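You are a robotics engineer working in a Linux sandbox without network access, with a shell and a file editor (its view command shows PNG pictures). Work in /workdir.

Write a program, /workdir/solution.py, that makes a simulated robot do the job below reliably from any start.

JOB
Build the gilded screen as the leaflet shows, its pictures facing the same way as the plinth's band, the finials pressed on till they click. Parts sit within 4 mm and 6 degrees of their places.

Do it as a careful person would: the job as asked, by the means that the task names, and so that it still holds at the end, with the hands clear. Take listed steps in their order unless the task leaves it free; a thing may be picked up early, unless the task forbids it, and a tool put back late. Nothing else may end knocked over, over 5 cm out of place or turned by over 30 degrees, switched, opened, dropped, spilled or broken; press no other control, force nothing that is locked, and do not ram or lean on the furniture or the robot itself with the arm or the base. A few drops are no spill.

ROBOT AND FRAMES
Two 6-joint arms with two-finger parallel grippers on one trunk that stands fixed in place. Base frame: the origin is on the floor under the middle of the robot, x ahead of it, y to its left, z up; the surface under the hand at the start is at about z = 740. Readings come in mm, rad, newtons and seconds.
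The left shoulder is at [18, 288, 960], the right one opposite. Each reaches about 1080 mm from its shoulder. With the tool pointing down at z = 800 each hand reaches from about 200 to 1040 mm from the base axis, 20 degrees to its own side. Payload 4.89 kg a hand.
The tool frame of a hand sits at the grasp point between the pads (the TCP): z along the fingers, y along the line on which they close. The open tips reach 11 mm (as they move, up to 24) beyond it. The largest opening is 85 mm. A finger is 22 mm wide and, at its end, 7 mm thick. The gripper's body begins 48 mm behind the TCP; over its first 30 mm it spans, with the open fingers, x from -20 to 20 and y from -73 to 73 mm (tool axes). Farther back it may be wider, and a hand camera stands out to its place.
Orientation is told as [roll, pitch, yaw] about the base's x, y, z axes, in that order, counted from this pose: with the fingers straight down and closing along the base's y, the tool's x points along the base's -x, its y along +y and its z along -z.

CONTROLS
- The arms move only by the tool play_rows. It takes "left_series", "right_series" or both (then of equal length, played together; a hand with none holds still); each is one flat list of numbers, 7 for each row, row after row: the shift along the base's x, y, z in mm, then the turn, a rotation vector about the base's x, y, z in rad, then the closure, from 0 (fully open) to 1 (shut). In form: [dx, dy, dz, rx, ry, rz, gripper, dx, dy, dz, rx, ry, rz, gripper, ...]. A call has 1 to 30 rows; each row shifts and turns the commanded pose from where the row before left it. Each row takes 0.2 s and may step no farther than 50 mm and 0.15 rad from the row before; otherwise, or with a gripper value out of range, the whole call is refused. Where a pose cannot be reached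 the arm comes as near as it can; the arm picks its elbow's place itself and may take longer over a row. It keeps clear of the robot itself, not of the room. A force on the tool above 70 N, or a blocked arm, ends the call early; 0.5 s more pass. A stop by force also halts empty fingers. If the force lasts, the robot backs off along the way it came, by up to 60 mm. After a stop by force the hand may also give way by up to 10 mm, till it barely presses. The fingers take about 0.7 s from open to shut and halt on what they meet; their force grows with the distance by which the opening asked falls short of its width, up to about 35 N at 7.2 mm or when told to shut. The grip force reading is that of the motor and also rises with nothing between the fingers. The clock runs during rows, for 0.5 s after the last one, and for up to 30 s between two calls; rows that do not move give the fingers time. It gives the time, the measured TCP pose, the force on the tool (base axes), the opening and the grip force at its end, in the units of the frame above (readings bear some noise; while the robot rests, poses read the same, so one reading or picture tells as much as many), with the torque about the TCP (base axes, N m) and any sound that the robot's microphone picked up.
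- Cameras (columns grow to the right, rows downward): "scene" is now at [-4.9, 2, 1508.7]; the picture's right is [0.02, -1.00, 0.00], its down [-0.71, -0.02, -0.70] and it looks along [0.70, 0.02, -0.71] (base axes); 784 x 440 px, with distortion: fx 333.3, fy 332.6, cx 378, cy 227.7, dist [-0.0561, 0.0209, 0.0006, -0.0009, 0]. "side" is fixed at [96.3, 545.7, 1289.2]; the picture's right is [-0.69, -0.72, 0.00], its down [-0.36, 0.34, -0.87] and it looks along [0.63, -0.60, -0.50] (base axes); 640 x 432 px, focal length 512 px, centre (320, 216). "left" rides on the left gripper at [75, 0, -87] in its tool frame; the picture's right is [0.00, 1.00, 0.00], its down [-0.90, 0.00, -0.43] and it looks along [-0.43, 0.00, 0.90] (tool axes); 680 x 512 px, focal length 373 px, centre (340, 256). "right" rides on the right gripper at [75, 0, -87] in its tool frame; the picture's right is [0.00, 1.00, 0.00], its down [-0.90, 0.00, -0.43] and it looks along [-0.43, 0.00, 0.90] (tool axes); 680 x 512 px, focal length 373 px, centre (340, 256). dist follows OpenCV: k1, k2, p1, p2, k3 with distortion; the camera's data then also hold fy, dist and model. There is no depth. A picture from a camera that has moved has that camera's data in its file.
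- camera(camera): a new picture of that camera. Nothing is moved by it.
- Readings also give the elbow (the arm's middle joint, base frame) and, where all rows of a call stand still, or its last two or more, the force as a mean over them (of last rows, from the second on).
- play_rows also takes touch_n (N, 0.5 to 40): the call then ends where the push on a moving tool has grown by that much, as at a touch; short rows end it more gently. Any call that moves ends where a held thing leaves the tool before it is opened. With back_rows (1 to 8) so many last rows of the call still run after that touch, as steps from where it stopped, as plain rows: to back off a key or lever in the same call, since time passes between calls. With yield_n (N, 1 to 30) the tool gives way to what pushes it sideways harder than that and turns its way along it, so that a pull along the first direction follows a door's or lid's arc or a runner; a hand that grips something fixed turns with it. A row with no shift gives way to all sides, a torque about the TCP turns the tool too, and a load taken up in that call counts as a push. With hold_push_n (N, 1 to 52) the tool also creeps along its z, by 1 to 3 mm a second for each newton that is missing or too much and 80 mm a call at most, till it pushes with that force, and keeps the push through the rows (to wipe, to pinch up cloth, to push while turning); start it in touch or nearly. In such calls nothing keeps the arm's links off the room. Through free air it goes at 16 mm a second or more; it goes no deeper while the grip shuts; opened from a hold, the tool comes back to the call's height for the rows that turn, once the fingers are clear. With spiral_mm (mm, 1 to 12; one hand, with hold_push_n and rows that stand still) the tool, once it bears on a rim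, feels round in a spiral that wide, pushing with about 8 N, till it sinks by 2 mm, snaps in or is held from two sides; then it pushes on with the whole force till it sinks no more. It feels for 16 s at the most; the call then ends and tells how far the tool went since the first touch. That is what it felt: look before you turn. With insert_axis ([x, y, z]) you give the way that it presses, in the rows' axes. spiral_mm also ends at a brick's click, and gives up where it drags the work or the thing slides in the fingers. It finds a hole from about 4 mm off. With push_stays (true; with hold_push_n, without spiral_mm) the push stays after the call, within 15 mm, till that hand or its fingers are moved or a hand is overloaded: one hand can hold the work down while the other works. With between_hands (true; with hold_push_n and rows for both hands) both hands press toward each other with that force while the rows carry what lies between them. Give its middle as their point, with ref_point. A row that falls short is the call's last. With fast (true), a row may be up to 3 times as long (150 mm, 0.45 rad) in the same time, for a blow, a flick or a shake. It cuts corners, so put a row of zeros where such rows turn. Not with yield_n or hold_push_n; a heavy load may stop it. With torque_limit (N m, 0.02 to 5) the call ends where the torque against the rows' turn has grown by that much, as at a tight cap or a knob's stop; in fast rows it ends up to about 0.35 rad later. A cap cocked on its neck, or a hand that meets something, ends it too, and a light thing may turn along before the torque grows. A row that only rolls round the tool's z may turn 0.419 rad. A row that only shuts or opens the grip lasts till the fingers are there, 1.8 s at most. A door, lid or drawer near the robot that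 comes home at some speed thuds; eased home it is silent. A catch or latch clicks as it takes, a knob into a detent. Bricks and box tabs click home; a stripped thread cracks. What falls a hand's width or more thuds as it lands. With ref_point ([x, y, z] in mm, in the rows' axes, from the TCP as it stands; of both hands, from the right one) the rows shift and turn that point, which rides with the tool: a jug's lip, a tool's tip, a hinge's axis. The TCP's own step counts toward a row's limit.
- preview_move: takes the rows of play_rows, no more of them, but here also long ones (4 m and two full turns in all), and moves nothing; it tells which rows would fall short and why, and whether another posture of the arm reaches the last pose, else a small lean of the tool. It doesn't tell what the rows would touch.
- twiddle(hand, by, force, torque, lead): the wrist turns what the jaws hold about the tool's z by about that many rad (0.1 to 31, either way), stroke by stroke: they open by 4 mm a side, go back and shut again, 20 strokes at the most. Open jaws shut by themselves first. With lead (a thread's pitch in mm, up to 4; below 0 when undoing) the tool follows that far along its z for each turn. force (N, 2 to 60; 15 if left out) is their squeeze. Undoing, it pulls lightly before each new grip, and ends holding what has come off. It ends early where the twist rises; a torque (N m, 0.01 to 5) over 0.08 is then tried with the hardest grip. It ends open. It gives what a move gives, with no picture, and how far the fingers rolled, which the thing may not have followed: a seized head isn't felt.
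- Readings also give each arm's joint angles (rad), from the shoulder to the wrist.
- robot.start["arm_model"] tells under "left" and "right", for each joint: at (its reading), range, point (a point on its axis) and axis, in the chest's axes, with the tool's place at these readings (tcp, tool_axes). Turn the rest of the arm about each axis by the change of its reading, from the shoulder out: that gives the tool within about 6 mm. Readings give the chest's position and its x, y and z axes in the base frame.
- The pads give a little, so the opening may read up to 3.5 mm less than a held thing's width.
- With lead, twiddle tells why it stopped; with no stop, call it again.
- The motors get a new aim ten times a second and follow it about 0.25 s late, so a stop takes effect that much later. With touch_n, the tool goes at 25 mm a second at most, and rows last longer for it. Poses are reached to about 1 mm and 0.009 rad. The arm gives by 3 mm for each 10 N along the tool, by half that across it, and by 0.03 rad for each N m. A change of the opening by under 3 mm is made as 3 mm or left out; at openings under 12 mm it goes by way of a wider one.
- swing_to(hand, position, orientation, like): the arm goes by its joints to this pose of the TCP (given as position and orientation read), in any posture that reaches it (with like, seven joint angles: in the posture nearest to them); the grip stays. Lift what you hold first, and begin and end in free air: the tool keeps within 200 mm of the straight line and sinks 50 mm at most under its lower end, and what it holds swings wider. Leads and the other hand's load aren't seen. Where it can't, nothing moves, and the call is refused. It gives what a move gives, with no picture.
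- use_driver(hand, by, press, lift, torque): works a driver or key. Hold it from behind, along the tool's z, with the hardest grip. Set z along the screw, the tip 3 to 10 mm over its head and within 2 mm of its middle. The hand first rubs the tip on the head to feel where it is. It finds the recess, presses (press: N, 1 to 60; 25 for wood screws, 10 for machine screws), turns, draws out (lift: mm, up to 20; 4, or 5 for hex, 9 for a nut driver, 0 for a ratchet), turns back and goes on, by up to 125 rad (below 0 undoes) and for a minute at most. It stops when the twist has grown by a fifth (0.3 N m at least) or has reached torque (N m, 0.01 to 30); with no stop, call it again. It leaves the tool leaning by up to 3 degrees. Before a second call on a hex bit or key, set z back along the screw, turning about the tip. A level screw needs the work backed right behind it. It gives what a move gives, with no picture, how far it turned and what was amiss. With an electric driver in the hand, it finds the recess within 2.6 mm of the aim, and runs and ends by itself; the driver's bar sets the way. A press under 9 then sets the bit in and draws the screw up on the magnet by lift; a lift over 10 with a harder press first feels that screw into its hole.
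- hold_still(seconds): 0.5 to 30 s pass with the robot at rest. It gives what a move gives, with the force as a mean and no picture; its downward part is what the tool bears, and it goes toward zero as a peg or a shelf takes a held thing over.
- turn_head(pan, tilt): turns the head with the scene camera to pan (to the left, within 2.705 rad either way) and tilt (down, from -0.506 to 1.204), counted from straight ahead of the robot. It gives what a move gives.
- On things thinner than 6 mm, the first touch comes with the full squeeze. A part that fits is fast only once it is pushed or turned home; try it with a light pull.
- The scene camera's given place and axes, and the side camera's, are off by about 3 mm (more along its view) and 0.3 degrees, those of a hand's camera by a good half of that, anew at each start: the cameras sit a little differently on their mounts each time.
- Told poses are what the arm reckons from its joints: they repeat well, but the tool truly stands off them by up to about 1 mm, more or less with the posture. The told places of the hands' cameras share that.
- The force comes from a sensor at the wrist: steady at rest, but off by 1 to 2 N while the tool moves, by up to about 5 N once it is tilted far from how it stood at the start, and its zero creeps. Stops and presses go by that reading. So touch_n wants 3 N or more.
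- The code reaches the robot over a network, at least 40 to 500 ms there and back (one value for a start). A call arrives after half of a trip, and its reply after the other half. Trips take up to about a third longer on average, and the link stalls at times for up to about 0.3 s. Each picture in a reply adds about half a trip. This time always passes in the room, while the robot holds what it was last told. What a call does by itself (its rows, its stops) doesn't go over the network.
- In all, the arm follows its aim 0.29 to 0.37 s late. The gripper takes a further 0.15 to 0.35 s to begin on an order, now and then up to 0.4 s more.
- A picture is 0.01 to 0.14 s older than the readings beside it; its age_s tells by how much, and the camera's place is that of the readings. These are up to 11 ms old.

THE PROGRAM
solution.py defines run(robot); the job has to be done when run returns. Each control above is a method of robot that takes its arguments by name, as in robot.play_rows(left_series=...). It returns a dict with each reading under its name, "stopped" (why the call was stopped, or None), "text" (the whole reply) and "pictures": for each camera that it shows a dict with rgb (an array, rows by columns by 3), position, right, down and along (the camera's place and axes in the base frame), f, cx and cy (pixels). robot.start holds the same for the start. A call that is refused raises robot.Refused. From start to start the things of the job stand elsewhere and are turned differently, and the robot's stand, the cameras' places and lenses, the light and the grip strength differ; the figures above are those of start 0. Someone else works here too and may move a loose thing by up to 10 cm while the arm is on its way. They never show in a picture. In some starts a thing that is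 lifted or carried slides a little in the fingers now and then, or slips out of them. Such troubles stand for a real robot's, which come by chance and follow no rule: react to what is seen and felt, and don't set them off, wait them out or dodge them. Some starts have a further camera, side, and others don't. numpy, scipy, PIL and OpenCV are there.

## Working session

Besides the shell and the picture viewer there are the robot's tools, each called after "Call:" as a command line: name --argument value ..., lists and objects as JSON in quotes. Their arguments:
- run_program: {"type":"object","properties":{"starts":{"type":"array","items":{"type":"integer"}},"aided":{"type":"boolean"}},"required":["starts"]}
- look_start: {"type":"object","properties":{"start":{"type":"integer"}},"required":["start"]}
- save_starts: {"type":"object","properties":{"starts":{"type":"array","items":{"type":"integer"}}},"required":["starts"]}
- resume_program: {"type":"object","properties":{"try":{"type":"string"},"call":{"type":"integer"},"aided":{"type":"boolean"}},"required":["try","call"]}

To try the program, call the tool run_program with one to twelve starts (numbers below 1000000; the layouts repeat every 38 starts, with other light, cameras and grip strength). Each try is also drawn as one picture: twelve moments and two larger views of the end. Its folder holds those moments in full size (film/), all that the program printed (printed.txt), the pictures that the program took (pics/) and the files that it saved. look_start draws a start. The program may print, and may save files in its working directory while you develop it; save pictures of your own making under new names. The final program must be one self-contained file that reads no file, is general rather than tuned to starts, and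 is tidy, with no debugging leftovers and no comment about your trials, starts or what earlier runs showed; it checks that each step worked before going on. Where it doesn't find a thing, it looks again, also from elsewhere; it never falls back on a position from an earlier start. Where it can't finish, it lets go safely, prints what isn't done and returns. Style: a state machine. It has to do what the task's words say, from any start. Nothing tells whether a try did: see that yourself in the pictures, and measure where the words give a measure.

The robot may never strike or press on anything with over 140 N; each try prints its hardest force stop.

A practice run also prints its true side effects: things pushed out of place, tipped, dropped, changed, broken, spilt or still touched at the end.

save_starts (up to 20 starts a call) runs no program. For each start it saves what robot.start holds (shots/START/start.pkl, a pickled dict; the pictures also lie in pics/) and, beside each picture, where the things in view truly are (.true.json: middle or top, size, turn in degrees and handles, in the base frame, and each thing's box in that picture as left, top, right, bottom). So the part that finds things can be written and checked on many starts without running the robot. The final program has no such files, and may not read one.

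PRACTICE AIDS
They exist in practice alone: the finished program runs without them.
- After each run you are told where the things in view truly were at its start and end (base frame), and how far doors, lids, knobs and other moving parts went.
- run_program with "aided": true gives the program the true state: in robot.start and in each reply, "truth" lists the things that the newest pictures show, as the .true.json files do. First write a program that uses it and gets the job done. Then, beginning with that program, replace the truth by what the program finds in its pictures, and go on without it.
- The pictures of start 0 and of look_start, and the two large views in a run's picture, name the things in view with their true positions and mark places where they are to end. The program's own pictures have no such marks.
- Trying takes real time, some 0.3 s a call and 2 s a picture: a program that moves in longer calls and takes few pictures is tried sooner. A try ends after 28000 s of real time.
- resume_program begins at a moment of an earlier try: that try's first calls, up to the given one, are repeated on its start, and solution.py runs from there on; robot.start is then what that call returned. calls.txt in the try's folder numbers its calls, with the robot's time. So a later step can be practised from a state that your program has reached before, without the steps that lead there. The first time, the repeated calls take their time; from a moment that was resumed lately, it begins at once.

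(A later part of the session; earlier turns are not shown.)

View /workdir/v/o.png

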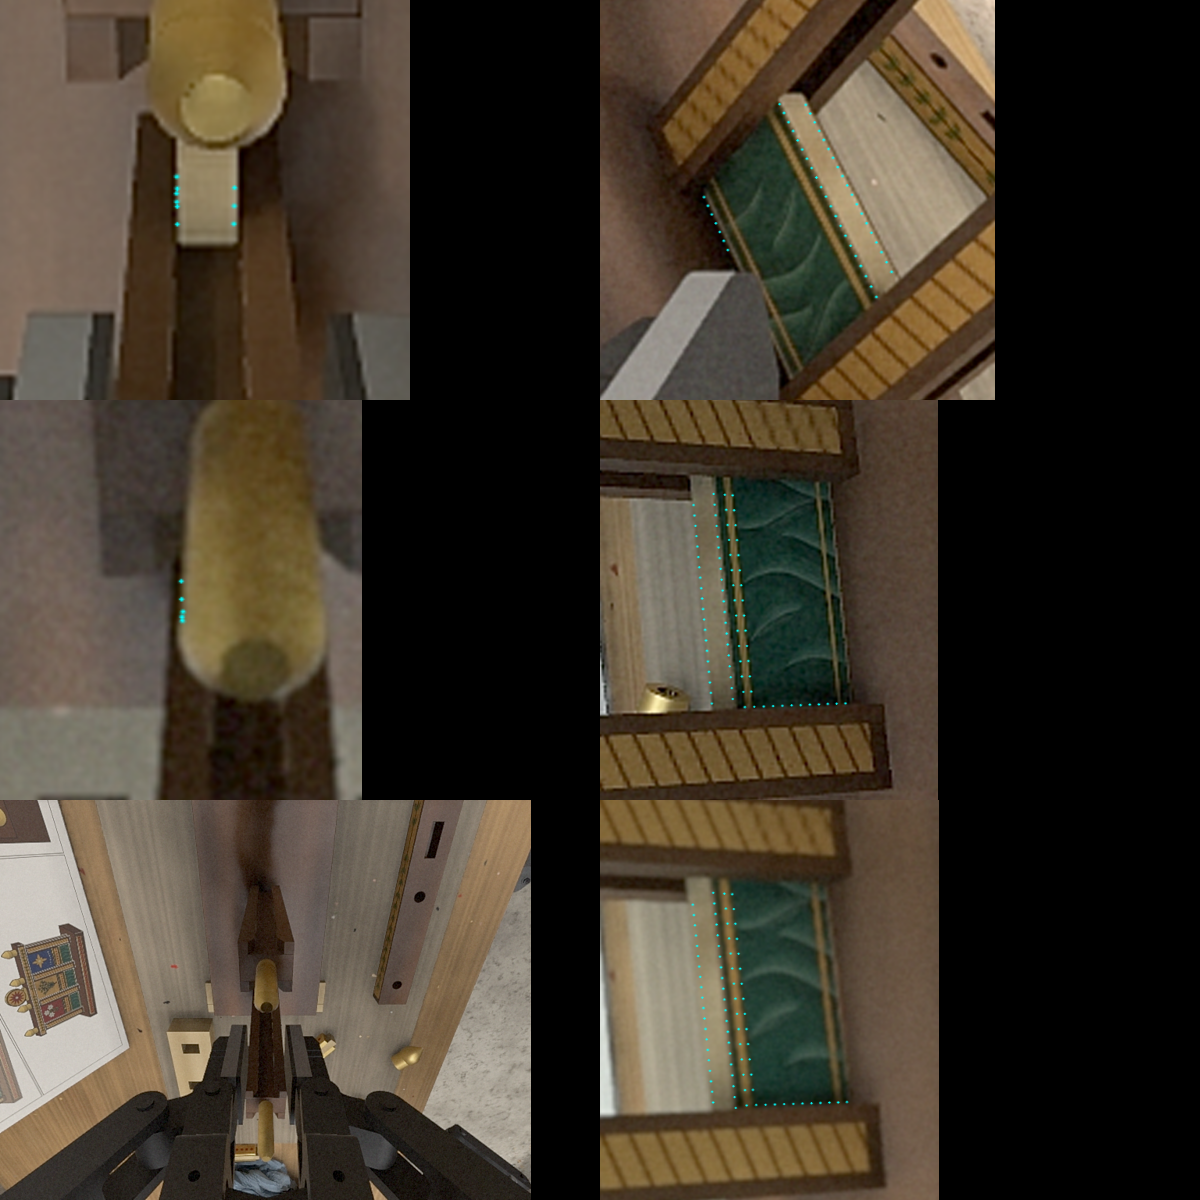

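```bash
cd /workdir && ls && wc -l src/*.py && cat src/a_head.py src/b_geom.py src/c_shape.py src/d_parts.py
```

```text
build.py
cal005.npy
cases.py
dev.py
dv.py
e1.py
e2.py
e3.py
lg.sh
lib0.py
mont.py
pics
pl005.npy
rp.py
runs
shots
sim.py
solution.py
solution_x.py
src
src_v1
src_v2
src_v3
start0
sub.py
t1.py
t10.py
t11.py
t12.py
t13.py
t14.py
t15.py
t16.py
t17.py
t18.py
t19.py
t2.py
t20.py
t21.py
t22.py
t23.py
t24.py
t25.py
t26.py
t27.py
t28.py
t29.py
t3.py
t30.py
t31.py
t32.py
t33.py
t34.py
t35.py
t36.py
t37.py
t38.py
t39.py
t4.py
t40.py
t41.py
t42.py
t43.py
t44.py
t45.py
t46.py
t47.py
t48.py
t5.py
t6.py
t7.py
t8.py
t9.py
tr.sh
v
x1.py
x2.py
x3.py
    15 src/a_head.py
   148 src/b_geom.py
    94 src/c_shape.py
   116 src/d_arm.py
   233 src/d_parts.py
   232 src/e_view.py
   340 src/f_hand.py
   364 src/g_scene.py
   250 src/h_plan.py
   409 src/j_job.py
   105 src/z_dev.py
  2306 total
"""Builds the gilded screen: posts, green panels, rails, pictures, beam, finials, crest.

Every part is found by fitting its outline to pictures of the hand cameras, is measured again
in the fingers before it is set in, and is looked at once more when it has been let go.
Lengths are in mm and angles in rad; a pose is a 4 x 4 matrix in the robot's base frame.
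"""
import copy
import enum
import functools
import itertools

import cv2
import numpy as np
from scipy.spatial.transform import Rotation


# ------------------------------------------------------------------ poses and boxes

X, Y, Z = np.eye(3)
QUARTER = np.pi / 2


def pose(position=(0, 0, 0), turn=(0, 0, 0)):
    """A pose from a position and a rotation vector or matrix."""
    turn = np.asarray(turn, float)
    result = np.eye(4)
    result[:3, :3] = turn if turn.ndim == 2 else cv2.Rodrigues(turn)[0]
    result[:3, 3] = position
    return result


def spin(axis, angle):
    return pose(turn=np.asarray(axis, float) * angle)


def inverse(frame):
    return np.linalg.inv(frame)


def apply(frame, points):
    return np.asarray(points, float) @ frame[:3, :3].T + frame[:3, 3]


def shifted(frame, shift):
    """The pose moved along the base's axes."""
    return pose(shift) @ frame


def turn_between(start, end):
    """The rotation vector, in the base's axes, that leads from one pose to another."""
    return Rotation.from_matrix(end[:3, :3] @ start[:3, :3].T).as_rotvec()


def unit(vector):
    return vector / (np.linalg.norm(vector, axis=-1, keepdims=True) + 1e-12)


def norm(vector):
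    return float(np.linalg.norm(vector))


def cross(a, b):
    """The cross product of two single vectors; much quicker than numpy's."""
    return np.array([a[1] * b[2] - a[2] * b[1], a[2] * b[0] - a[0] * b[2], a[0] * b[1] - a[1] * b[0]])


def box(x, y, z, frame=None):
    """A box, as its pose and half sizes, from its ranges along the axes of a frame."""
    ranges = np.array([x, y, z], float)
    middle = pose(ranges.mean(1))
    return (middle if frame is None else frame @ middle), np.abs(ranges[:, 1] - ranges[:, 0]) / 2


def placed(frame, boxes):
    return [(frame @ middle, half) for middle, half in boxes]


def corners(boxes):
    signs = np.array(list(itertools.product((-1, 1), repeat=3)))
    return np.vstack([apply(middle, signs * half) for middle, half in boxes])


def in_boxes(points, boxes):
    """The points in the frame of each box (3 x boxes x points), and the half sizes."""
    frames, half = map(np.array, zip(*boxes))
    local = frames[:, :3, :3].swapaxes(1, 2) @ (points.T - frames[:, :3, 3:])
    return np.ascontiguousarray(local.swapaxes(0, 1)), half.T[..., None]


def distance_to(points, boxes):
    """How far each point is from the nearest box; below 0 inside."""
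    if not boxes:
        return np.full(len(points), np.inf)
    local, half = in_boxes(points, boxes)
    beyond = np.abs(local) - half
    return (np.linalg.norm(np.maximum(beyond, 0), axis=0) + np.minimum(beyond.max(0), 0)).min(0)


def hidden(eye, points, boxes, shrink=0.15):
    """Which of the points the boxes hide from the eye."""
    if not boxes or not len(points):
        return np.zeros(len(points), bool)
    if len(points) > 2000:
        return np.concatenate([hidden(eye, half, boxes, shrink) for half in np.array_split(points, 2)])
    local, half = in_boxes(np.vstack([eye, points]), boxes)
    pace = 1 / (local[..., 1:] - local[..., :1] + 1e-9)
    middle, depth = -local[..., :1] * pace, (half - shrink) * np.abs(pace)
    enter, leave = (middle - depth).max(0), (middle + depth).min(0)
    return (np.maximum(enter, 0) < np.minimum(leave, 1)).any(0)


def in_sight(eye, point, radius, boxes):
    """Those boxes that may hide something within radius of a point."""
    if not boxes:
        return []
    local, half = in_boxes(np.linspace(eye, point, int(norm(point - eye) / 20) + 2), boxes)
    near = (np.abs(local) - half).max(0).min(1) < radius + 10
    return [solid for solid, keep in zip(boxes, near) if keep]


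def gaps(movers, obstacles):
    """How far each moving box is at least from the nearest obstacle; below 0 where they overlap."""
    (first, half), (second, other) = (map(np.array, zip(*boxes)) for boxes in (movers, obstacles))
    turn = first[:, None, :3, :3].swapaxes(2, 3) @ second[:, :3, :3]
    apart = (second[:, :3, 3] - first[:, None, :3, 3]) @ first[:, :3, :3]
    half, other = np.broadcast_arrays(half[:, None], other)
    result = np.full(apart.shape[:2], -np.inf)
    for beyond in (np.abs(apart) - half - np.einsum('abij,abj->abi', np.abs(turn), other),
                   np.abs(np.einsum('abi,abij->abj', apart, turn)) - other
                   - np.einsum('abi,abij->abj', half, np.abs(turn))):
        result = np.maximum(result, np.linalg.norm(np.maximum(beyond, 0), axis=2)
                            + np.minimum(beyond.max(2), 0))
    near = result < 25
    axes = unit(np.cross(np.eye(3)[:, None], turn[near].swapaxes(1, 2)[:, None]).reshape(-1, 9, 3))
    beyond = (np.abs(axes @ apart[near][..., None]) - np.abs(axes) @ half[near][..., None]
              - np.abs(axes @ turn[near]) @ other[near][..., None])[..., 0]
    beyond[np.linalg.norm(axes, axis=2) < 0.5] = -np.inf
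    result[near] = np.maximum(result[near], beyond.max(1, initial=-np.inf))
    return result.min(1)


def facing(position, along, across):
    """The pose whose z points along one direction, with its y as near as can be to another."""
    side = unit(cross(across, along))
    return pose(position, np.stack([side, cross(along, side), along], 1))


def heading(angle):
    return np.array([np.cos(angle), np.sin(angle), 0.0])


def angle_between(first, second):
    return float(np.arccos(np.clip(first @ second, -1, 1)))


def lattice(*ranges):
    """All shifts made of steps along some directions; each range is (direction, extent, step)."""
    shifts = np.zeros((1, 3))
    for direction, extent, step in ranges:
        steps = np.arange(-round(extent / step), round(extent / step) + 1) * step
        shifts = (shifts[:, None] + steps[None, :, None] * direction).reshape(-1, 3)
    return shifts


# ------------------------------------------------------------------ shapes

def line(start, end, step=2.5):
    """Points along a straight edge, each with its direction."""
    start, end = np.array(start, float), np.array(end, float)
    count = max(2, round(norm(end - start) / step))
    share = (np.arange(count) + 0.5)[:, None] / count
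    return np.hstack([start + share * (end - start), np.tile(unit(end - start), (count, 1))])


def circle(radius, frame, count=20):
    angle = (np.arange(count) + 0.5) * 2 * np.pi / count
    outward = np.stack([np.cos(angle), np.sin(angle), 0 * angle], 1)
    return np.hstack([apply(frame, radius * outward), np.cross(Z, outward) @ frame[:3, :3].T])


def box_edges(solid, step=2.5):
    middle, half = solid
    edges = []
    for axis in range(3):
        for signs in itertools.product((-1, 1), repeat=2):
            start, end = (apply(middle, np.insert(signs, axis, side) * half) for side in (-1, 1))
            edges.append(line(start, end, min(max(step, half[axis] / 12), 6)))
    return np.vstack(edges)


class Lathe:
    """A body of revolution about the z axis of a frame; its profile lists (z, radius)."""

    def __init__(self, profile, frame=np.eye(4), count=24):
        self.frame = frame
        profile = np.array(profile, float)
        run = unit(np.diff(profile, axis=0))
        normals = np.stack([-run[:, 1], run[:, 0]], 1)
        self.flanks = np.array([
            [*(a + (b - a) * (i + 0.5) / parts), *normal]
            for a, b, normal in zip(profile, profile[1:], normals) if abs(normal[1]) > 0.1
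            for parts in [max(1, round(norm(b - a) / 1.5))] for i in range(parts)])
        self.rings = np.vstack([circle(r, pose((0, 0, z)), count) for z, r in profile[1:-1]])
        self.before, self.after = np.repeat(normals[:-1], count, 0), np.repeat(normals[1:], count, 0)

    def outline(self, eye):
        """The silhouette and the creases that an eye sees."""
        eye = apply(inverse(self.frame), eye)
        z, radius, axial, radial = self.flanks.T
        cosine = (radius - axial / radial * (eye[2] - z)) / (np.hypot(*eye[:2]) + 1e-9)
        edges = []
        for side in (-1, 1):
            angle = np.arctan2(eye[1], eye[0]) + side * np.arccos(np.clip(cosine, -1, 1))
            cos, sin = np.cos(angle), np.sin(angle)
            edges.append(np.stack([radius * cos, radius * sin, z, -axial * cos, -axial * sin, radial],
                                  1)[np.abs(cosine) < 0.98])
        sight = eye - self.rings[:, :3]
        sight = np.stack([sight[:, 2], (sight * np.cross(self.rings[:, 3:], Z)).sum(1)], 1)
        first, second = (sight * self.before).sum(1) > 0, (sight * self.after).sum(1) > 0
        sharp = (self.before * self.after).sum(1) < 0.3
        edges = np.vstack(edges + [self.rings[(first != second) | (sharp & first)]])
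        return np.hstack([apply(self.frame, edges[:, :3]), edges[:, 3:] @ self.frame[:3, :3].T])


class Shape:
    """A part made of boxes and turned bodies, with marks: further lines on its faces."""

    def __init__(self, boxes=(), lathes=(), marks=(), cores=(), hull=()):
        self.lathes = lathes
        self.cores = list(boxes) + list(cores)
        self.hull = list(hull) or list(boxes)
        self.edges = np.vstack([self.true_edges(solid, list(boxes)) for solid in boxes]
                               + list(marks) + [np.zeros((0, 6))])
        self.points = np.vstack([self.edges[:, :3]] + [apply(lathe.frame, lathe.rings[:, :3]) for lathe in lathes])
        self.reach = max((norm(middle[:3, 3]) + norm(half) for middle, half in self.hull), default=0)

    @staticmethod
    def true_edges(solid, boxes):
        """The edges of one box that remain edges when all boxes are joined."""
        edges = box_edges(solid)
        first = np.roll(np.abs(edges[:, 3:]), 1, 1) * 0.05
        second = np.roll(first, 1, 1)
        filled = sum((distance_to(edges[:, :3] + a * first + b * second, boxes) < 0).astype(int)
                     for a in (-1, 1) for b in (-1, 1))
        return edges[filled % 2 == 1]

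    def within(self, boxes):
        """The same shape, partly hidden by boxes that go with it."""
        shape = copy.copy(self)
        shape.cores = self.cores + boxes
        return shape

    def outline(self, eye, every=1):
        """Points and directions of the edges that an eye in the part's frame sees."""
        edges = np.vstack([self.edges] + [lathe.outline(eye) for lathe in self.lathes])[::every]
        return edges[~hidden(eye, edges[:, :3], self.cores)]



# ------------------------------------------------------------------ the kit

# The jig's frame lies in the middle of the plinth's top; the band faces its -x.
PITCH = 82.0
POST_YS = PITCH * np.array([-1.5, -0.5, 0.5, 1.5])
BAY_YS = PITCH * np.array([-1.0, 0.0, 1.0])
BOARD_TOP, TABLE_TOP = -30.0, -42.0


def frame_marks(corner, first, second, step=2.0):
    """The four sides of a rectangle."""
    corners = np.array(corner, float) + np.array([0 * first, first, first + second, second, 0 * first])
    return np.vstack([line(a, b, step) for a, b in zip(corners, corners[1:])])


def spots(middle, *ranges):
    return np.array(middle, float) + lattice(*ranges)


PLINTH = Shape([box((-50, 50), (-150, 150), (BOARD_TOP, 0))],
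               marks=[frame_marks((-8.6, y - 6.1, 0), 17.2 * X, 12.2 * Y, 1.2) for y in POST_YS]
               + [frame_marks((-50, -140, -20), 280 * Y, 16 * Z, 8)],
               cores=[box((x - 12, x + 12), (y - 19, y + 19), (BOARD_TOP, BOARD_TOP + 6))
                      for x in (-48, 48) for y in (-141, 141)])
BOARD = box((-168, 130), (-395, 400), (TABLE_TOP, BOARD_TOP))
CLUTTER = [box((-130, 130), (y, 1200), (TABLE_TOP, TABLE_TOP + height)) for y, height in ((465, 55), (495, 115))]
UNSEEN = box((350, 1500), (-1200, 1200), (0, 960))
TABLE = box((-600, 900), (-1200, 1200), (TABLE_TOP - 100, TABLE_TOP))
LEAFLET = Shape(marks=[frame_marks((0, -210, 0), 420 * Y, 297 * Z, 8)],
                hull=[box((-12, 110), (-228, 228), (-30, 315))])


class Grasp:
    """A pose of the tool in a part's frame, with the part's width there and a cost."""

    def __init__(self, tool, width, cost):
        self.tool, self.width, self.cost = tool, width, cost


def pinch(closing, width, anchors, bites, cost=0.0, count=24):
    """Grasps that close along one axis of a part, coming from all round that axis.

    Each anchor is (point, cost); each bite is (how far the tips reach past the point, how far
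    the point lies beside the pads' middle, cost).
    """
    first = -Z if abs(closing[2]) < 0.5 else X
    grasps = []
    for angle, side, (point, far), (depth, aside, poor) in itertools.product(
            np.arange(count) * 2 * np.pi / count, (1, -1), anchors, bites):
        tool = facing(point, apply(spin(closing, angle), first), side * closing)
        grasps.append(Grasp(tool @ pose((aside, 0, depth - finger_tip(width))), width, cost + far + poor))
    return grasps


class Rest:
    """A way in which a part stands or lies, with a point of it that then shows a telling paint."""

    def __init__(self, turn, height, paint, key, holder=(), fallen=False):
        self.frame = shifted(turn, -apply(turn, key))
        self.key_height = height - self.frame[2, 3]
        self.paint, self.holder, self.fallen = paint, list(holder), fallen


class Kind:
    """One sort of part, in the frame that it has in the finished screen.

    paints:  (paint, points, normal) of its faces
    rests:   the ways in which it can stand or lie, the usual one first
    twins:   the turns that leave it looking the same
    stroke:  how far above its seat it first meets what takes it
    sinks:   how far it may slide down its grooves by itself where the hand can't follow
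    peek:    how far in front of its slot it is first held, since it hides the slot from its hand
    """

    def __init__(self, name, count, shape, paints, rests, grasps, twins, stroke, sinks=0, peek=0):
        self.name, self.count, self.shape, self.paints = name, count, shape, paints
        self.rests, self.grasps, self.twins = rests, grasps, twins
        self.stroke, self.sinks, self.peek = stroke, sinks, peek
        self.centre = shape.hull[0][0][:3, 3]
        self.radius = norm(shape.hull[0][1])
        points = corners(shape.hull)
        self.sole = points[points[:, 2] < points[:, 2].min() + 1]

    def levers(self, frame, axes):
        """How far the part reaches out from each of three axes through its centre."""
        arms = (corners(self.shape.hull) - self.centre) @ frame[:3, :3].T
        return np.array([np.linalg.norm(np.cross(arms, axis), axis=1).max() for axis in axes[:3, :3].T])

    def sigma(self, frame, level, upright):
        """Bounds on shifts and turns for a part whose ends are unsure by so many mm."""
        turns = np.array([upright, upright, level]) / self.levers(frame, UPRIGHT)
        return np.array([level, level, upright, *np.minimum(turns, 0.15)])

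    def slack(self, scale):
        """Bounds on how the part may have slid between the pads, along and about the tool's axes."""
        rocking = 0.06 if self is FINIAL else 0.01
        return np.array([3 * scale, 0.5, 3 * scale, rocking, 0.06 * scale, rocking])

    def moved(self, first, second):
        """How far the ends of the part have moved between two poses; a finial may have rolled."""
        points = [(0, 0, 0), (0, 0, 35)] if self is FINIAL else corners(self.shape.hull)
        return np.linalg.norm(apply(first, points) - apply(second, points), axis=1).max()


UPRIGHT, HALF_TURN = np.eye(4), spin(Z, np.pi)
ON_BACK, ON_FACE, ON_SIDE = spin(Y, QUARTER), spin(Y, -QUARTER), spin(X, QUARTER)
LOW_BITES = [(0, 0), (4, 0.5), (-4, 0.5)]


def bites(*depths):
    """Bites of these depths, the first being the best, in the pads' middle or beside it."""
    return [(depth, aside, 0.4 * rank + cost) for rank, depth in enumerate(depths)
            for aside, cost in LOW_BITES]


def post():
    flanges = [box(side * np.array(x), (-11, 11), z) for side in (-1, 1)
               for x, z in (((4.7, 11), (0, 124)), ((7, 11), (124, 130)))]
    shape = Shape(flanges + [box((-4.7, 4.7), (-6, 6), (0, 130)), box((-8, 8), (-5.5, 5.5), (-20, 0))],
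                  [Lathe([(130, 0), (130, 4), (156, 4), (160, 2.2), (160, 0)], count=10)],
                  [line((x, y, 6), (x, y, 125), 4) for x in (-11, 11) for y in (-6.25, 6.25)],
                  hull=[box((-11, 11), (-11, 11), (0, 130)), box((-4, 4), (-4, 4), (130, 160)),
                        box((-8, 8), (-5.5, 5.5), (-20, 0))])
    paints = [('gilt', spots((0, 0, 146), (Z, 8, 4)), None)]
    paints += [('gilt', spots((11 * side, 0, 70), (Z, 45, 15)), side * X) for side in (-1, 1)]
    anchors = [((0, 0, z), cost) for z, cost in ((116, 0), (100, 1), (65, 2), (30, 3))]
    return Kind('post', 4, shape, paints,
                [Rest(UPRIGHT, 26, 'gilt', (-11, 0, 45), [box((-17, 17), (-28, 28), (-26, 0))]),
                 *(Rest(turn, 11, 'gilt', (0, 0, 146), fallen=True) for turn in (ON_BACK, ON_SIDE))],
                pinch(X, 22, anchors, bites(20, 9)) + pinch(Y, 22, anchors, bites(20, 9), 1.0),
                [UPRIGHT, HALF_TURN], stroke=20)


def panel(name, count, paint, height, stroke, sinks, stripes=()):
    shape = Shape([box((-4, 4), (-34, 34), (0, height))],
                  marks=[line((-4, y, 2), (-4, y, height - 2), 3) for y in (-32, 32)]
                  + [line((-4, -30, z), (-4, 30, z), 4) for z in stripes])
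    face = np.vstack([spots((-4, y, height / 2 + 4), (Z, height / 2 - 12, 4)) for y in (-27, 27)])
    top = [((0, y, height), abs(y) / 5) for y in (0, -6, 6)]
    grasps = (pinch(X, 8, top, [(20, 0, 0), (13, 0, 0.3), (10, 0, 0.8)], count=72)
              + pinch(X, 8, [((0, -22, height / 2), 0), ((0, 22, height / 2), 0), ((0, 0, 8), 0)],
                      [(10, 0, 0)], 2.0)
              + pinch(Y, 68, [((0, 0, z), 0) for z in (12, height / 2, height - 12)],
                      [(12, 0, 0), (2.8, 0, 1.0)], 2.0))
    key = (-4, 24, height - 13)
    return Kind(name, count, shape, [(paint, face, -X), ('pale', face * (-1, 1, 1), X)],
                [Rest(UPRIGHT, 4, paint, key, [box((-12, 12), (-42.5, 42.5), (-4, 12))]),
                 Rest(ON_BACK, 4, paint, key, fallen=True),
                 Rest(ON_FACE, 4, 'pale', (4, 0, height / 2), fallen=True)],
                grasps, [UPRIGHT], stroke, sinks)


def rail():
    shape = Shape([box((-9, 9), (-28, 28), (0, 16)), box((-4, 4), (-34, 34), (0, 16))],
                  marks=[circle(2, pose((x, y, 8), QUARTER * Y), 4) for x in (-9, 9)
                         for y in np.arange(-3, 4) * 7.5])
    along = [((0, y, 8), abs(y) / 8) for y in (0, -17, 17)]
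    return Kind('rail', 3, shape, [('shiny', spots((x, 0, 8), (Y, 20, 10)), None) for x in (-6.5, 6.5)],
                [Rest(turn, height, 'shiny', (0, 0, 8))
                 for turn, height in ((UPRIGHT, 0), (ON_BACK, 9), (spin(X, 0.33), 8.5))],
                pinch(X, 18, along, bites(5.5, 2.5, -1)) + pinch(Z, 16, along, bites(6.5, 3, 0), 0.5)
                + pinch(Y, 68, along[:1], bites(5.5, 2.5, -1), 1.5),
                [UPRIGHT, HALF_TURN], stroke=90, sinks=22)


def beam():
    marks = [circle(4.55, pose((0, y, 18)), 14) for y in POST_YS]
    marks.append(frame_marks((-4.3, -12.25, 18), 8.6 * X, 24.5 * Y, 1.5))
    along = [((0, y, 9), abs(y) / 15) for y in (0, -15, 15, -40, 40, -70, 70)]
    return Kind('beam', 1, Shape([box((-14, 14), (-145, 145), (0, 18))], marks=marks),
                [('dark', spots((0, 0, 9) + 9 * side * Z, (X, 9, 9), (Y, 120, 30)), side * Z) for side in (-1, 1)],
                [Rest(UPRIGHT, 0, 'dark', (0, 22, 18)), Rest(ON_BACK, 14, 'gilt', (-14, 0, 9), fallen=True)],
                pinch(X, 28, along, bites(6.5, 3.5, 0, -4.2)) + pinch(Z, 18, along, bites(11, 4), 0.5),
                [UPRIGHT, HALF_TURN], stroke=30, peek=45)


def finial():
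    profile = [(0, 0), (0, 9), (12, 9), (15, 10.1), (18.5, 10.4), (21.5, 10.1), (26, 7.7), (30, 4.7), (35, 0)]
    shape = Shape(lathes=[Lathe(profile)],
                  hull=[box((-9.5, 9.5), (-9.5, 9.5), (0, 27)), box((-4, 4), (-4, 4), (27, 35))])
    round_bites = [(8.7, 0, 0), (14, 0, 0.1), (6, 0, 0.8)] + [
        (depth, side * aside, cost) for depth, aside, cost in ((7, 2.5, 0.3), (6.2, 5, 0.7)) for side in (-1, 1)]
    grasps = [grasp for angle in np.arange(12) * np.pi / 12
              for grasp in pinch(heading(angle), 20.8, [((0, 0, 18), 0)], round_bites)]
    grasps += pinch(Z, 35, [((0, 0, 17.5), 0)], bites(8, 6) + [(6, 7, 1), (6, -7, 1)], 2.0)
    return Kind('finial', 4, shape, [('gilt', spots((0, 0, 15), (Z, 9, 3)), None)],
                [Rest(spin(Y, 1.484), 9, 'gilt', (0, 0, 15)), Rest(UPRIGHT, 0, 'gilt', (0, 0, 15))],
                grasps, [spin(Z, angle) for angle in np.arange(24) * np.pi / 12], stroke=12)


def crest():
    sun, tenon = pose((0, 0, 28.5), QUARTER * Y), box((-4, 4), (-12, 12), (-12, 0))
    turns = [sun @ spin(Z, angle) for angle in np.arange(12) * np.pi / 6]
    rays = [line(apply(turn, (12.5, 2.3 * side, face)), apply(turn, (20, 0.2 * side, face)))
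            for turn in turns for side in (-1, 1) for face in (-4, 4)]
    shape = Shape([box((-4.5, 4.5), (-20, 20), (0, 7.5)), tenon], [Lathe([(-4, 0), (-4, 25), (4, 25), (4, 0)], sun, 60)],
                  rays, [box((-24, 24), (-6.4, 6.4), (-4, 4), turn) for turn in turns[:6]],
                  hull=[box((-4, 4), (-25, 25), (0, 53.5)), tenon])
    rim = circle(23, sun, 8)[:, :3]
    disc = [((0, 0, 28.5), 0)]
    return Kind('crest', 1, shape, [('gilt', rim, None)],
                [Rest(UPRIGHT, 17, 'gilt', (0, 0, 51), [box((-12, 12), (-21, 21), (-17, 0))]),
                 Rest(ON_BACK, 4, 'gilt', (0, 0, 51), fallen=True)],
                pinch(X, 8, disc, [(-3, 0, 0), (-12, 0, 1)]) + pinch(Y, 50, disc, [(2.8, 0, 0), (10, 0, 0)], 2.0),
                [UPRIGHT, HALF_TURN], stroke=12, peek=30)


POST, RAIL, BEAM, FINIAL, CREST = post(), rail(), beam(), finial(), crest()
GREEN = panel('green panel', 3, 'green', 40, stroke=130, sinks=40, stripes=(34, 36.5))
LILY, OLIVE, STAR = (panel(name, 1, paint, 73, stroke=74, sinks=0) for name, paint in (
    ('lily panel', 'red'), ('olive panel', 'gilt'), ('star panel', 'blue')))
KINDS = [POST, GREEN, LILY, STAR, OLIVE, CREST, BEAM, RAIL, FINIAL]


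class Slot:
    """A place in the screen; its anchors are the slots of the parts that take this one."""

    def __init__(self, kind, y, z, anchors=()):
        self.kind, self.seat, self.anchors = kind, pose((0, y, z)), anchors
        self.joint = np.array([0, y, z + kind.stroke + kind.sole[0, 2]])
        self.filled = self.done = False


def leaflet_steps():
    """The slots, step by step as the leaflet shows them."""
    posts = [Slot(POST, y, 0) for y in POST_YS]
    top = Slot(BEAM, 0, 130, posts)
    greens, rails, pictures = ([Slot(kind, y, z, posts[i:i + 2]) for i, (y, kind) in enumerate(zip(BAY_YS, kinds))]
                               for z, kinds in ((0, [GREEN] * 3), (40, [RAIL] * 3), (56, [STAR, OLIVE, LILY])))
    finials = [Slot(FINIAL, y, 148, [anchor]) for y, anchor in zip(POST_YS, posts)]
    return [posts, greens, rails, pictures, [top], finials, [Slot(CREST, 0, 148, [top])]]
```

```bash
cd /workdir && cat src/e_view.py
```

```text
# ------------------------------------------------------------------ pictures

BINS = 12
SPREADS = (0, 1, 2, 3, 5)
CONTRAST = np.float32([1.2, 1.2, 1.0])
NEUTRAL = (0.08, 0.08, 4.8)

# Each paint by its gold, red and light, counted from those of the bare board.
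PAINTS = {
    'gilt': lambda gold, red, light: (gold > 0.16) & (red > -0.12) & (red < 0.45),
    'pale': lambda gold, red, light: (gold > 0.05) & (red > -0.12) & (red < 0.11),
    'shiny': lambda gold, red, light: ((gold > 0.16) | (gold > 0.04) & (light > 0.2)) & (abs(red) < 0.3),
    'dark': lambda gold, red, light: (gold < -0.05) & (gold > -0.3) & (red > -0.06) & (light < 0.2),
    'green': lambda gold, red, light: (gold > 0.15) & (red < -0.15),
    'red': lambda gold, red, light: (gold < -0.15) & (red > 0.45),
    'blue': lambda gold, red, light: (gold < -0.17) & (red < 0.02)}


def sample(image, pixels):
    """Reads an image between its pixels; the last axis of pixels holds column and row."""
    flat = pixels.reshape(-1, 2).astype(np.float32) - 0.5
    rows = len(flat) // 1024 + 1
    grid = np.resize(flat, (rows, 1024, 2))
    values = cv2.remap(image, grid, None, cv2.INTER_LINEAR, borderMode=cv2.BORDER_REPLICATE)
    return values.reshape(rows * 1024, -1)[:len(flat)].reshape(pixels.shape[:-1] + image.shape[2:])


class View:
    """One picture with its camera's pose and the boxes that stand in its way."""

    def __init__(self, picture, correction=np.eye(4), fingers=(), blockers=(), neutral=NEUTRAL):
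        axes = np.stack([picture[name] for name in ('right', 'down', 'along')], 1)
        self.told = pose(picture['position'], Rotation.from_matrix(axes).as_matrix())
        self.camera, self.doubt = self.told @ correction, np.array([2, 2, 2, 0.004, 0.004, 0.005])
        self.focal = np.float32([picture['f'], picture.get('fy', picture['f'])])
        self.centre = np.float32([picture['cx'], picture['cy']])
        self.distortion = picture.get('dist')
        self.blockers = list(blockers)
        rgb = picture['rgb'].astype(np.float32)
        self.size = np.array(rgb.shape[1::-1])
        light = np.log(cv2.GaussianBlur(rgb.mean(2), (0, 0), 0.7) + 25)
        red, green, blue = cv2.split(np.log(cv2.GaussianBlur(rgb, (0, 0), 1.0) + 10))
        self.tint = cv2.merge([green - blue - 0.9 * (red - green), red - green, light])
        self.neutral = neutral
        self.strengths = {}
        self.fingers = self.depths(fingers)

    def depths(self, boxes):
        """For every second pixel: how deep in the picture the nearest of the boxes lies."""
        grid = np.stack(np.meshgrid(*(np.arange(1, size + 1, 2) for size in self.size)), -1)
        rays = np.dstack([(grid - self.centre) / self.focal, np.ones(grid.shape[:2])]).astype(np.float32)
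        depth = np.full(grid.shape[:2], np.inf, np.float32)
        for middle, half in boxes:
            camera = (inverse(middle) @ self.camera).astype(np.float32)
            ray = rays @ camera[:3, :3].T + 1e-9
            low, high = (-half - camera[:3, 3]) / ray, (half - camera[:3, 3]) / ray
            enter, leave = np.minimum(low, high).max(2), np.maximum(low, high).min(2)
            depth = np.where((0 < enter) & (enter < leave), np.minimum(depth, np.float32(enter + 0.3)), depth)
        return depth

    @property
    def eye(self):
        return self.camera[:3, 3]

    def lens(self, right, down, along):
        """The column and row at which a point appears, from its place in the camera's frame."""
        scale = 1 / np.maximum(along, 1)
        if self.distortion is not None:
            square = np.minimum((right ** 2 + down ** 2) * scale ** 2, 4)
            scale = scale * (1 + self.distortion[0] * square + self.distortion[1] * square ** 2)
        return right * scale * self.focal[0] + self.centre[0], down * scale * self.focal[1] + self.centre[1]

    def pixels(self, points):
        return np.stack(self.lens(*points.T), 1)

    def project(self, points):
        return self.pixels(apply(inverse(self.camera), points))

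    def inside(self, pixels, border=4):
        return ((pixels > border) & (pixels < self.size - border)).all(-1)

    def sees(self, points, blockers=()):
        local = apply(inverse(self.camera), points)
        pixels = self.pixels(local)
        seen = (local[:, 2] > 20) & self.inside(pixels)
        columns, rows = pixels[seen].astype(int).T
        seen[seen] = local[seen, 2] < self.fingers[rows // 2, columns // 2]
        seen[seen] = ~hidden(self.eye, points[seen], self.blockers + list(blockers))
        return seen

    def shows(self, paint, points):
        """Which of the points appear in this paint."""
        return PAINTS[paint](*(sample(self.tint, self.project(points)) - self.neutral).T)

    def outline(self, shape, frame, blockers=(), every=1):
        """The visible edge points of a part, in its own frame, and their normals in the picture."""
        edges = shape.outline(apply(inverse(frame), self.eye), every)
        edges = edges[self.sees(apply(frame, edges[:, :3]), blockers)]
        points = apply(frame, edges[:, :3])
        run = self.project(points + edges[:, 3:] @ frame[:3, :3].T) - self.project(points)
        length = np.linalg.norm(run, axis=1)
        keep = length * np.linalg.norm(points - self.eye, axis=1) > 0.2 * self.focal[0]
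        return edges[keep, :3], (run[:, ::-1] * (1, -1))[keep] / length[keep, None]

    def strength(self, spread):
        """For each direction and pixel: how clearly an edge lies within spread pixels (0 to 255).

        A map for a wide spread has half as many rows and columns.
        """
        if spread not in self.strengths:
            dx = cv2.Sobel(self.tint * CONTRAST, cv2.CV_32F, 1, 0, scale=1 / 8)
            dy = cv2.Sobel(self.tint * CONTRAST, cv2.CV_32F, 0, 1, scale=1 / 8)
            xx, xy, yy = (cv2.GaussianBlur(v.sum(2), (0, 0), 0.6) for v in (dx * dx, dx * dy, dy * dy))
            maps = []
            for angle in np.arange(BINS) * np.pi / BINS:
                cos, sin = np.float32(np.cos(angle)), np.float32(np.sin(angle))
                across = np.maximum(cos * cos * xx + 2 * cos * sin * xy + sin * sin * yy, 0)
                edge = np.maximum(np.sqrt(across) - 1.5 * np.sqrt(np.abs(xx + yy - across)), 0) ** 2
                edge = edge / (edge + 0.035 ** 2)
                if spread:
                    edge = cv2.GaussianBlur(cv2.dilate(edge, np.ones((2 * spread + 1,) * 2)),
                                            (0, 0), 0.6 * spread)
                if spread > 1:
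                    edge = cv2.resize(edge, None, fx=0.5, fy=0.5, interpolation=cv2.INTER_AREA)
                maps.append(np.pad(np.uint8(255 * edge[1:-1, 1:-1]), 1))
            self.strengths[spread] = np.stack(maps)
        return self.strengths[spread]

    def score(self, points, normals, shifts, spread):
        """For each shift of some edge points: how many of them lie within spread mm of an edge."""
        if not len(points):
            return np.zeros(len(shifts))
        local = np.float32(apply(inverse(self.camera), points).T)
        pixels = spread * self.focal[0] / local[2].mean()
        strength = self.strength(min(SPREADS, key=lambda size: abs(size - pixels)))
        bins = np.round(np.arctan2(normals[:, 1], normals[:, 0]) * BINS / np.pi).astype(np.int32) % BINS
        seen = self.lens(*(local[:, None] + np.float32(shifts @ self.camera[:3, :3]).T[..., None]))
        _, height, width = strength.shape
        columns, rows = (np.clip(place * np.float32(width / self.size[0]), 0, size - 1).astype(np.int32)
                         for place, size in zip(seen, (width, height)))
        return strength.take((bins * height + rows) * width + columns).sum(1, np.int32) / 255

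    def nearest_edges(self, pixels, normals, reach):
        """Along each normal: the offset to the likeliest edge, and how clear it is (0 to 1)."""
        offsets = np.arange(-reach - 1.5, reach + 1.6, 0.5)
        spots = pixels[:, None] + offsets[None, :, None] * normals[:, None]
        along = (normals[:, ::-1] * (1, -1))[:, None]
        profile = sum(sample(self.tint, spots + side * along) for side in (-1, 0, 1)) * CONTRAST / 3
        slope = np.linalg.norm(profile[:, 4:] - profile[:, :-4], axis=2) / 2
        left, middle, right = slope[:, :-2], slope[:, 1:-1], slope[:, 2:]
        offsets = offsets[3:-3]
        clear = middle ** 2 / (middle ** 2 + 0.03 ** 2) * ((middle >= left) & (middle > right))
        best = (clear * np.exp(-0.5 * (offsets / reach) ** 2)).argmax(1)
        rows = np.arange(len(best))
        bend = np.minimum((left - 2 * middle + right)[rows, best], -1e-6)
        fine = np.clip(0.25 * (left - right)[rows, best] / bend, -0.25, 0.25)
        return offsets[best] + fine, clear[rows, best]


def nudge(change):
    """A small pose from a shift and a rotation vector."""
    return pose(change[:3], change[3:])


def adjust(terms, sigma, reaches):
    """Least squares on edges, near zero by sigma.

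    Each term is (view, shape, blockers, relative), where relative(unknowns) is the pose of the
    shape in the frame of the view's camera. Returns the unknowns and each term's matched and
    expected number of edge points.
    """
    sigma = np.asarray(sigma, float)
    unknowns = np.zeros(len(sigma))
    for reach in reaches:
        rows, misses, weights, matches = [], [], [], []
        for view, shape, blockers, relative in terms:
            frame = relative(unknowns)
            points, normals = view.outline(shape, view.camera @ frame, blockers)
            if not len(points):
                matches.append((0.0, 0))
                continue
            pixels = view.pixels(apply(frame, points))
            miss, clear = view.nearest_edges(pixels, normals, reach)
            moved = [view.pixels(apply(relative(unknowns + step), points))
                     for step in np.diag(sigma * 1e-3)]
            rows.append(((np.array(moved) - pixels) * normals).sum(2).T * 1e3)
            misses.append(miss)
            weights.append(clear)
            matches.append((float((clear * np.exp(-0.5 * (miss / 0.8) ** 2)).sum()), len(points)))
        if rows:
            rows, misses, weights = np.vstack(rows), np.concatenate(misses), np.concatenate(weights)
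            step = np.zeros(len(sigma))
            for _ in range(4):
                robust = weights / (1 + ((misses - rows @ step) / (0.4 * reach)) ** 2) ** 2 * 2 / reach
                normal = (rows.T * robust) @ rows + np.eye(len(sigma))
                step = np.linalg.solve(normal, (rows.T * robust) @ misses - unknowns / sigma)
            unknowns = unknowns + step * sigma
    return unknowns, np.array(matches)


def refine(shape, frame, views, sigma, blockers=(), axes=np.eye(4), centre=(0, 0, 0),
           reaches=(3, 3, 2, 2, 1.5, 1.5)):
    """Fits a part's pose to pictures; returns the pose and the share of its edges that match.

    sigma bounds the shifts along and turns about the given axes (the base's by default).
    """
    pivot = pose(apply(frame, centre), axes[:3, :3])
    rest = inverse(pivot) @ frame
    terms = [(view, shape, in_sight(view.eye, pivot[:3, 3], shape.reach, blockers),
              lambda change, seen=inverse(view.camera) @ pivot: seen @ nudge(change) @ rest)
             for view in views]
    change, matches = adjust(terms, sigma, reaches)
    return pivot @ nudge(change) @ rest, matches[:, 0].sum() / (matches[:, 1].sum() + 5)


def scan(shape, frames, shifts, views, spread, blockers=(), most=200, pull=0.0):
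    """Tries each pose with each shift; returns (score, pose) of its best shift, best first.

    Each mm of shift costs pull, which settles what the pictures leave open.
    """
    found, traced = [], None
    in_way = [in_sight(view.eye, frames[0][:3, 3], shape.reach, blockers) for view in views]
    for frame in frames:
        if traced is None or np.abs(frame - traced)[:3, :3].max() > 0.17:
            traced, outlines = frame, [view.outline(shape, frame, solids, 1 + len(shape.edges) // most)
                                       for view, solids in zip(views, in_way)]
        total = sum(view.score(apply(frame, points), normals, shifts, spread)
                    for view, (points, normals) in zip(views, outlines))
        total = total / (5 + sum(len(points) for points, _ in outlines)) - pull * np.linalg.norm(shifts, axis=1)
        found.append((total.max(), shifted(frame, shifts[total.argmax()])))
    return sorted(found, key=lambda entry: -entry[0])
```

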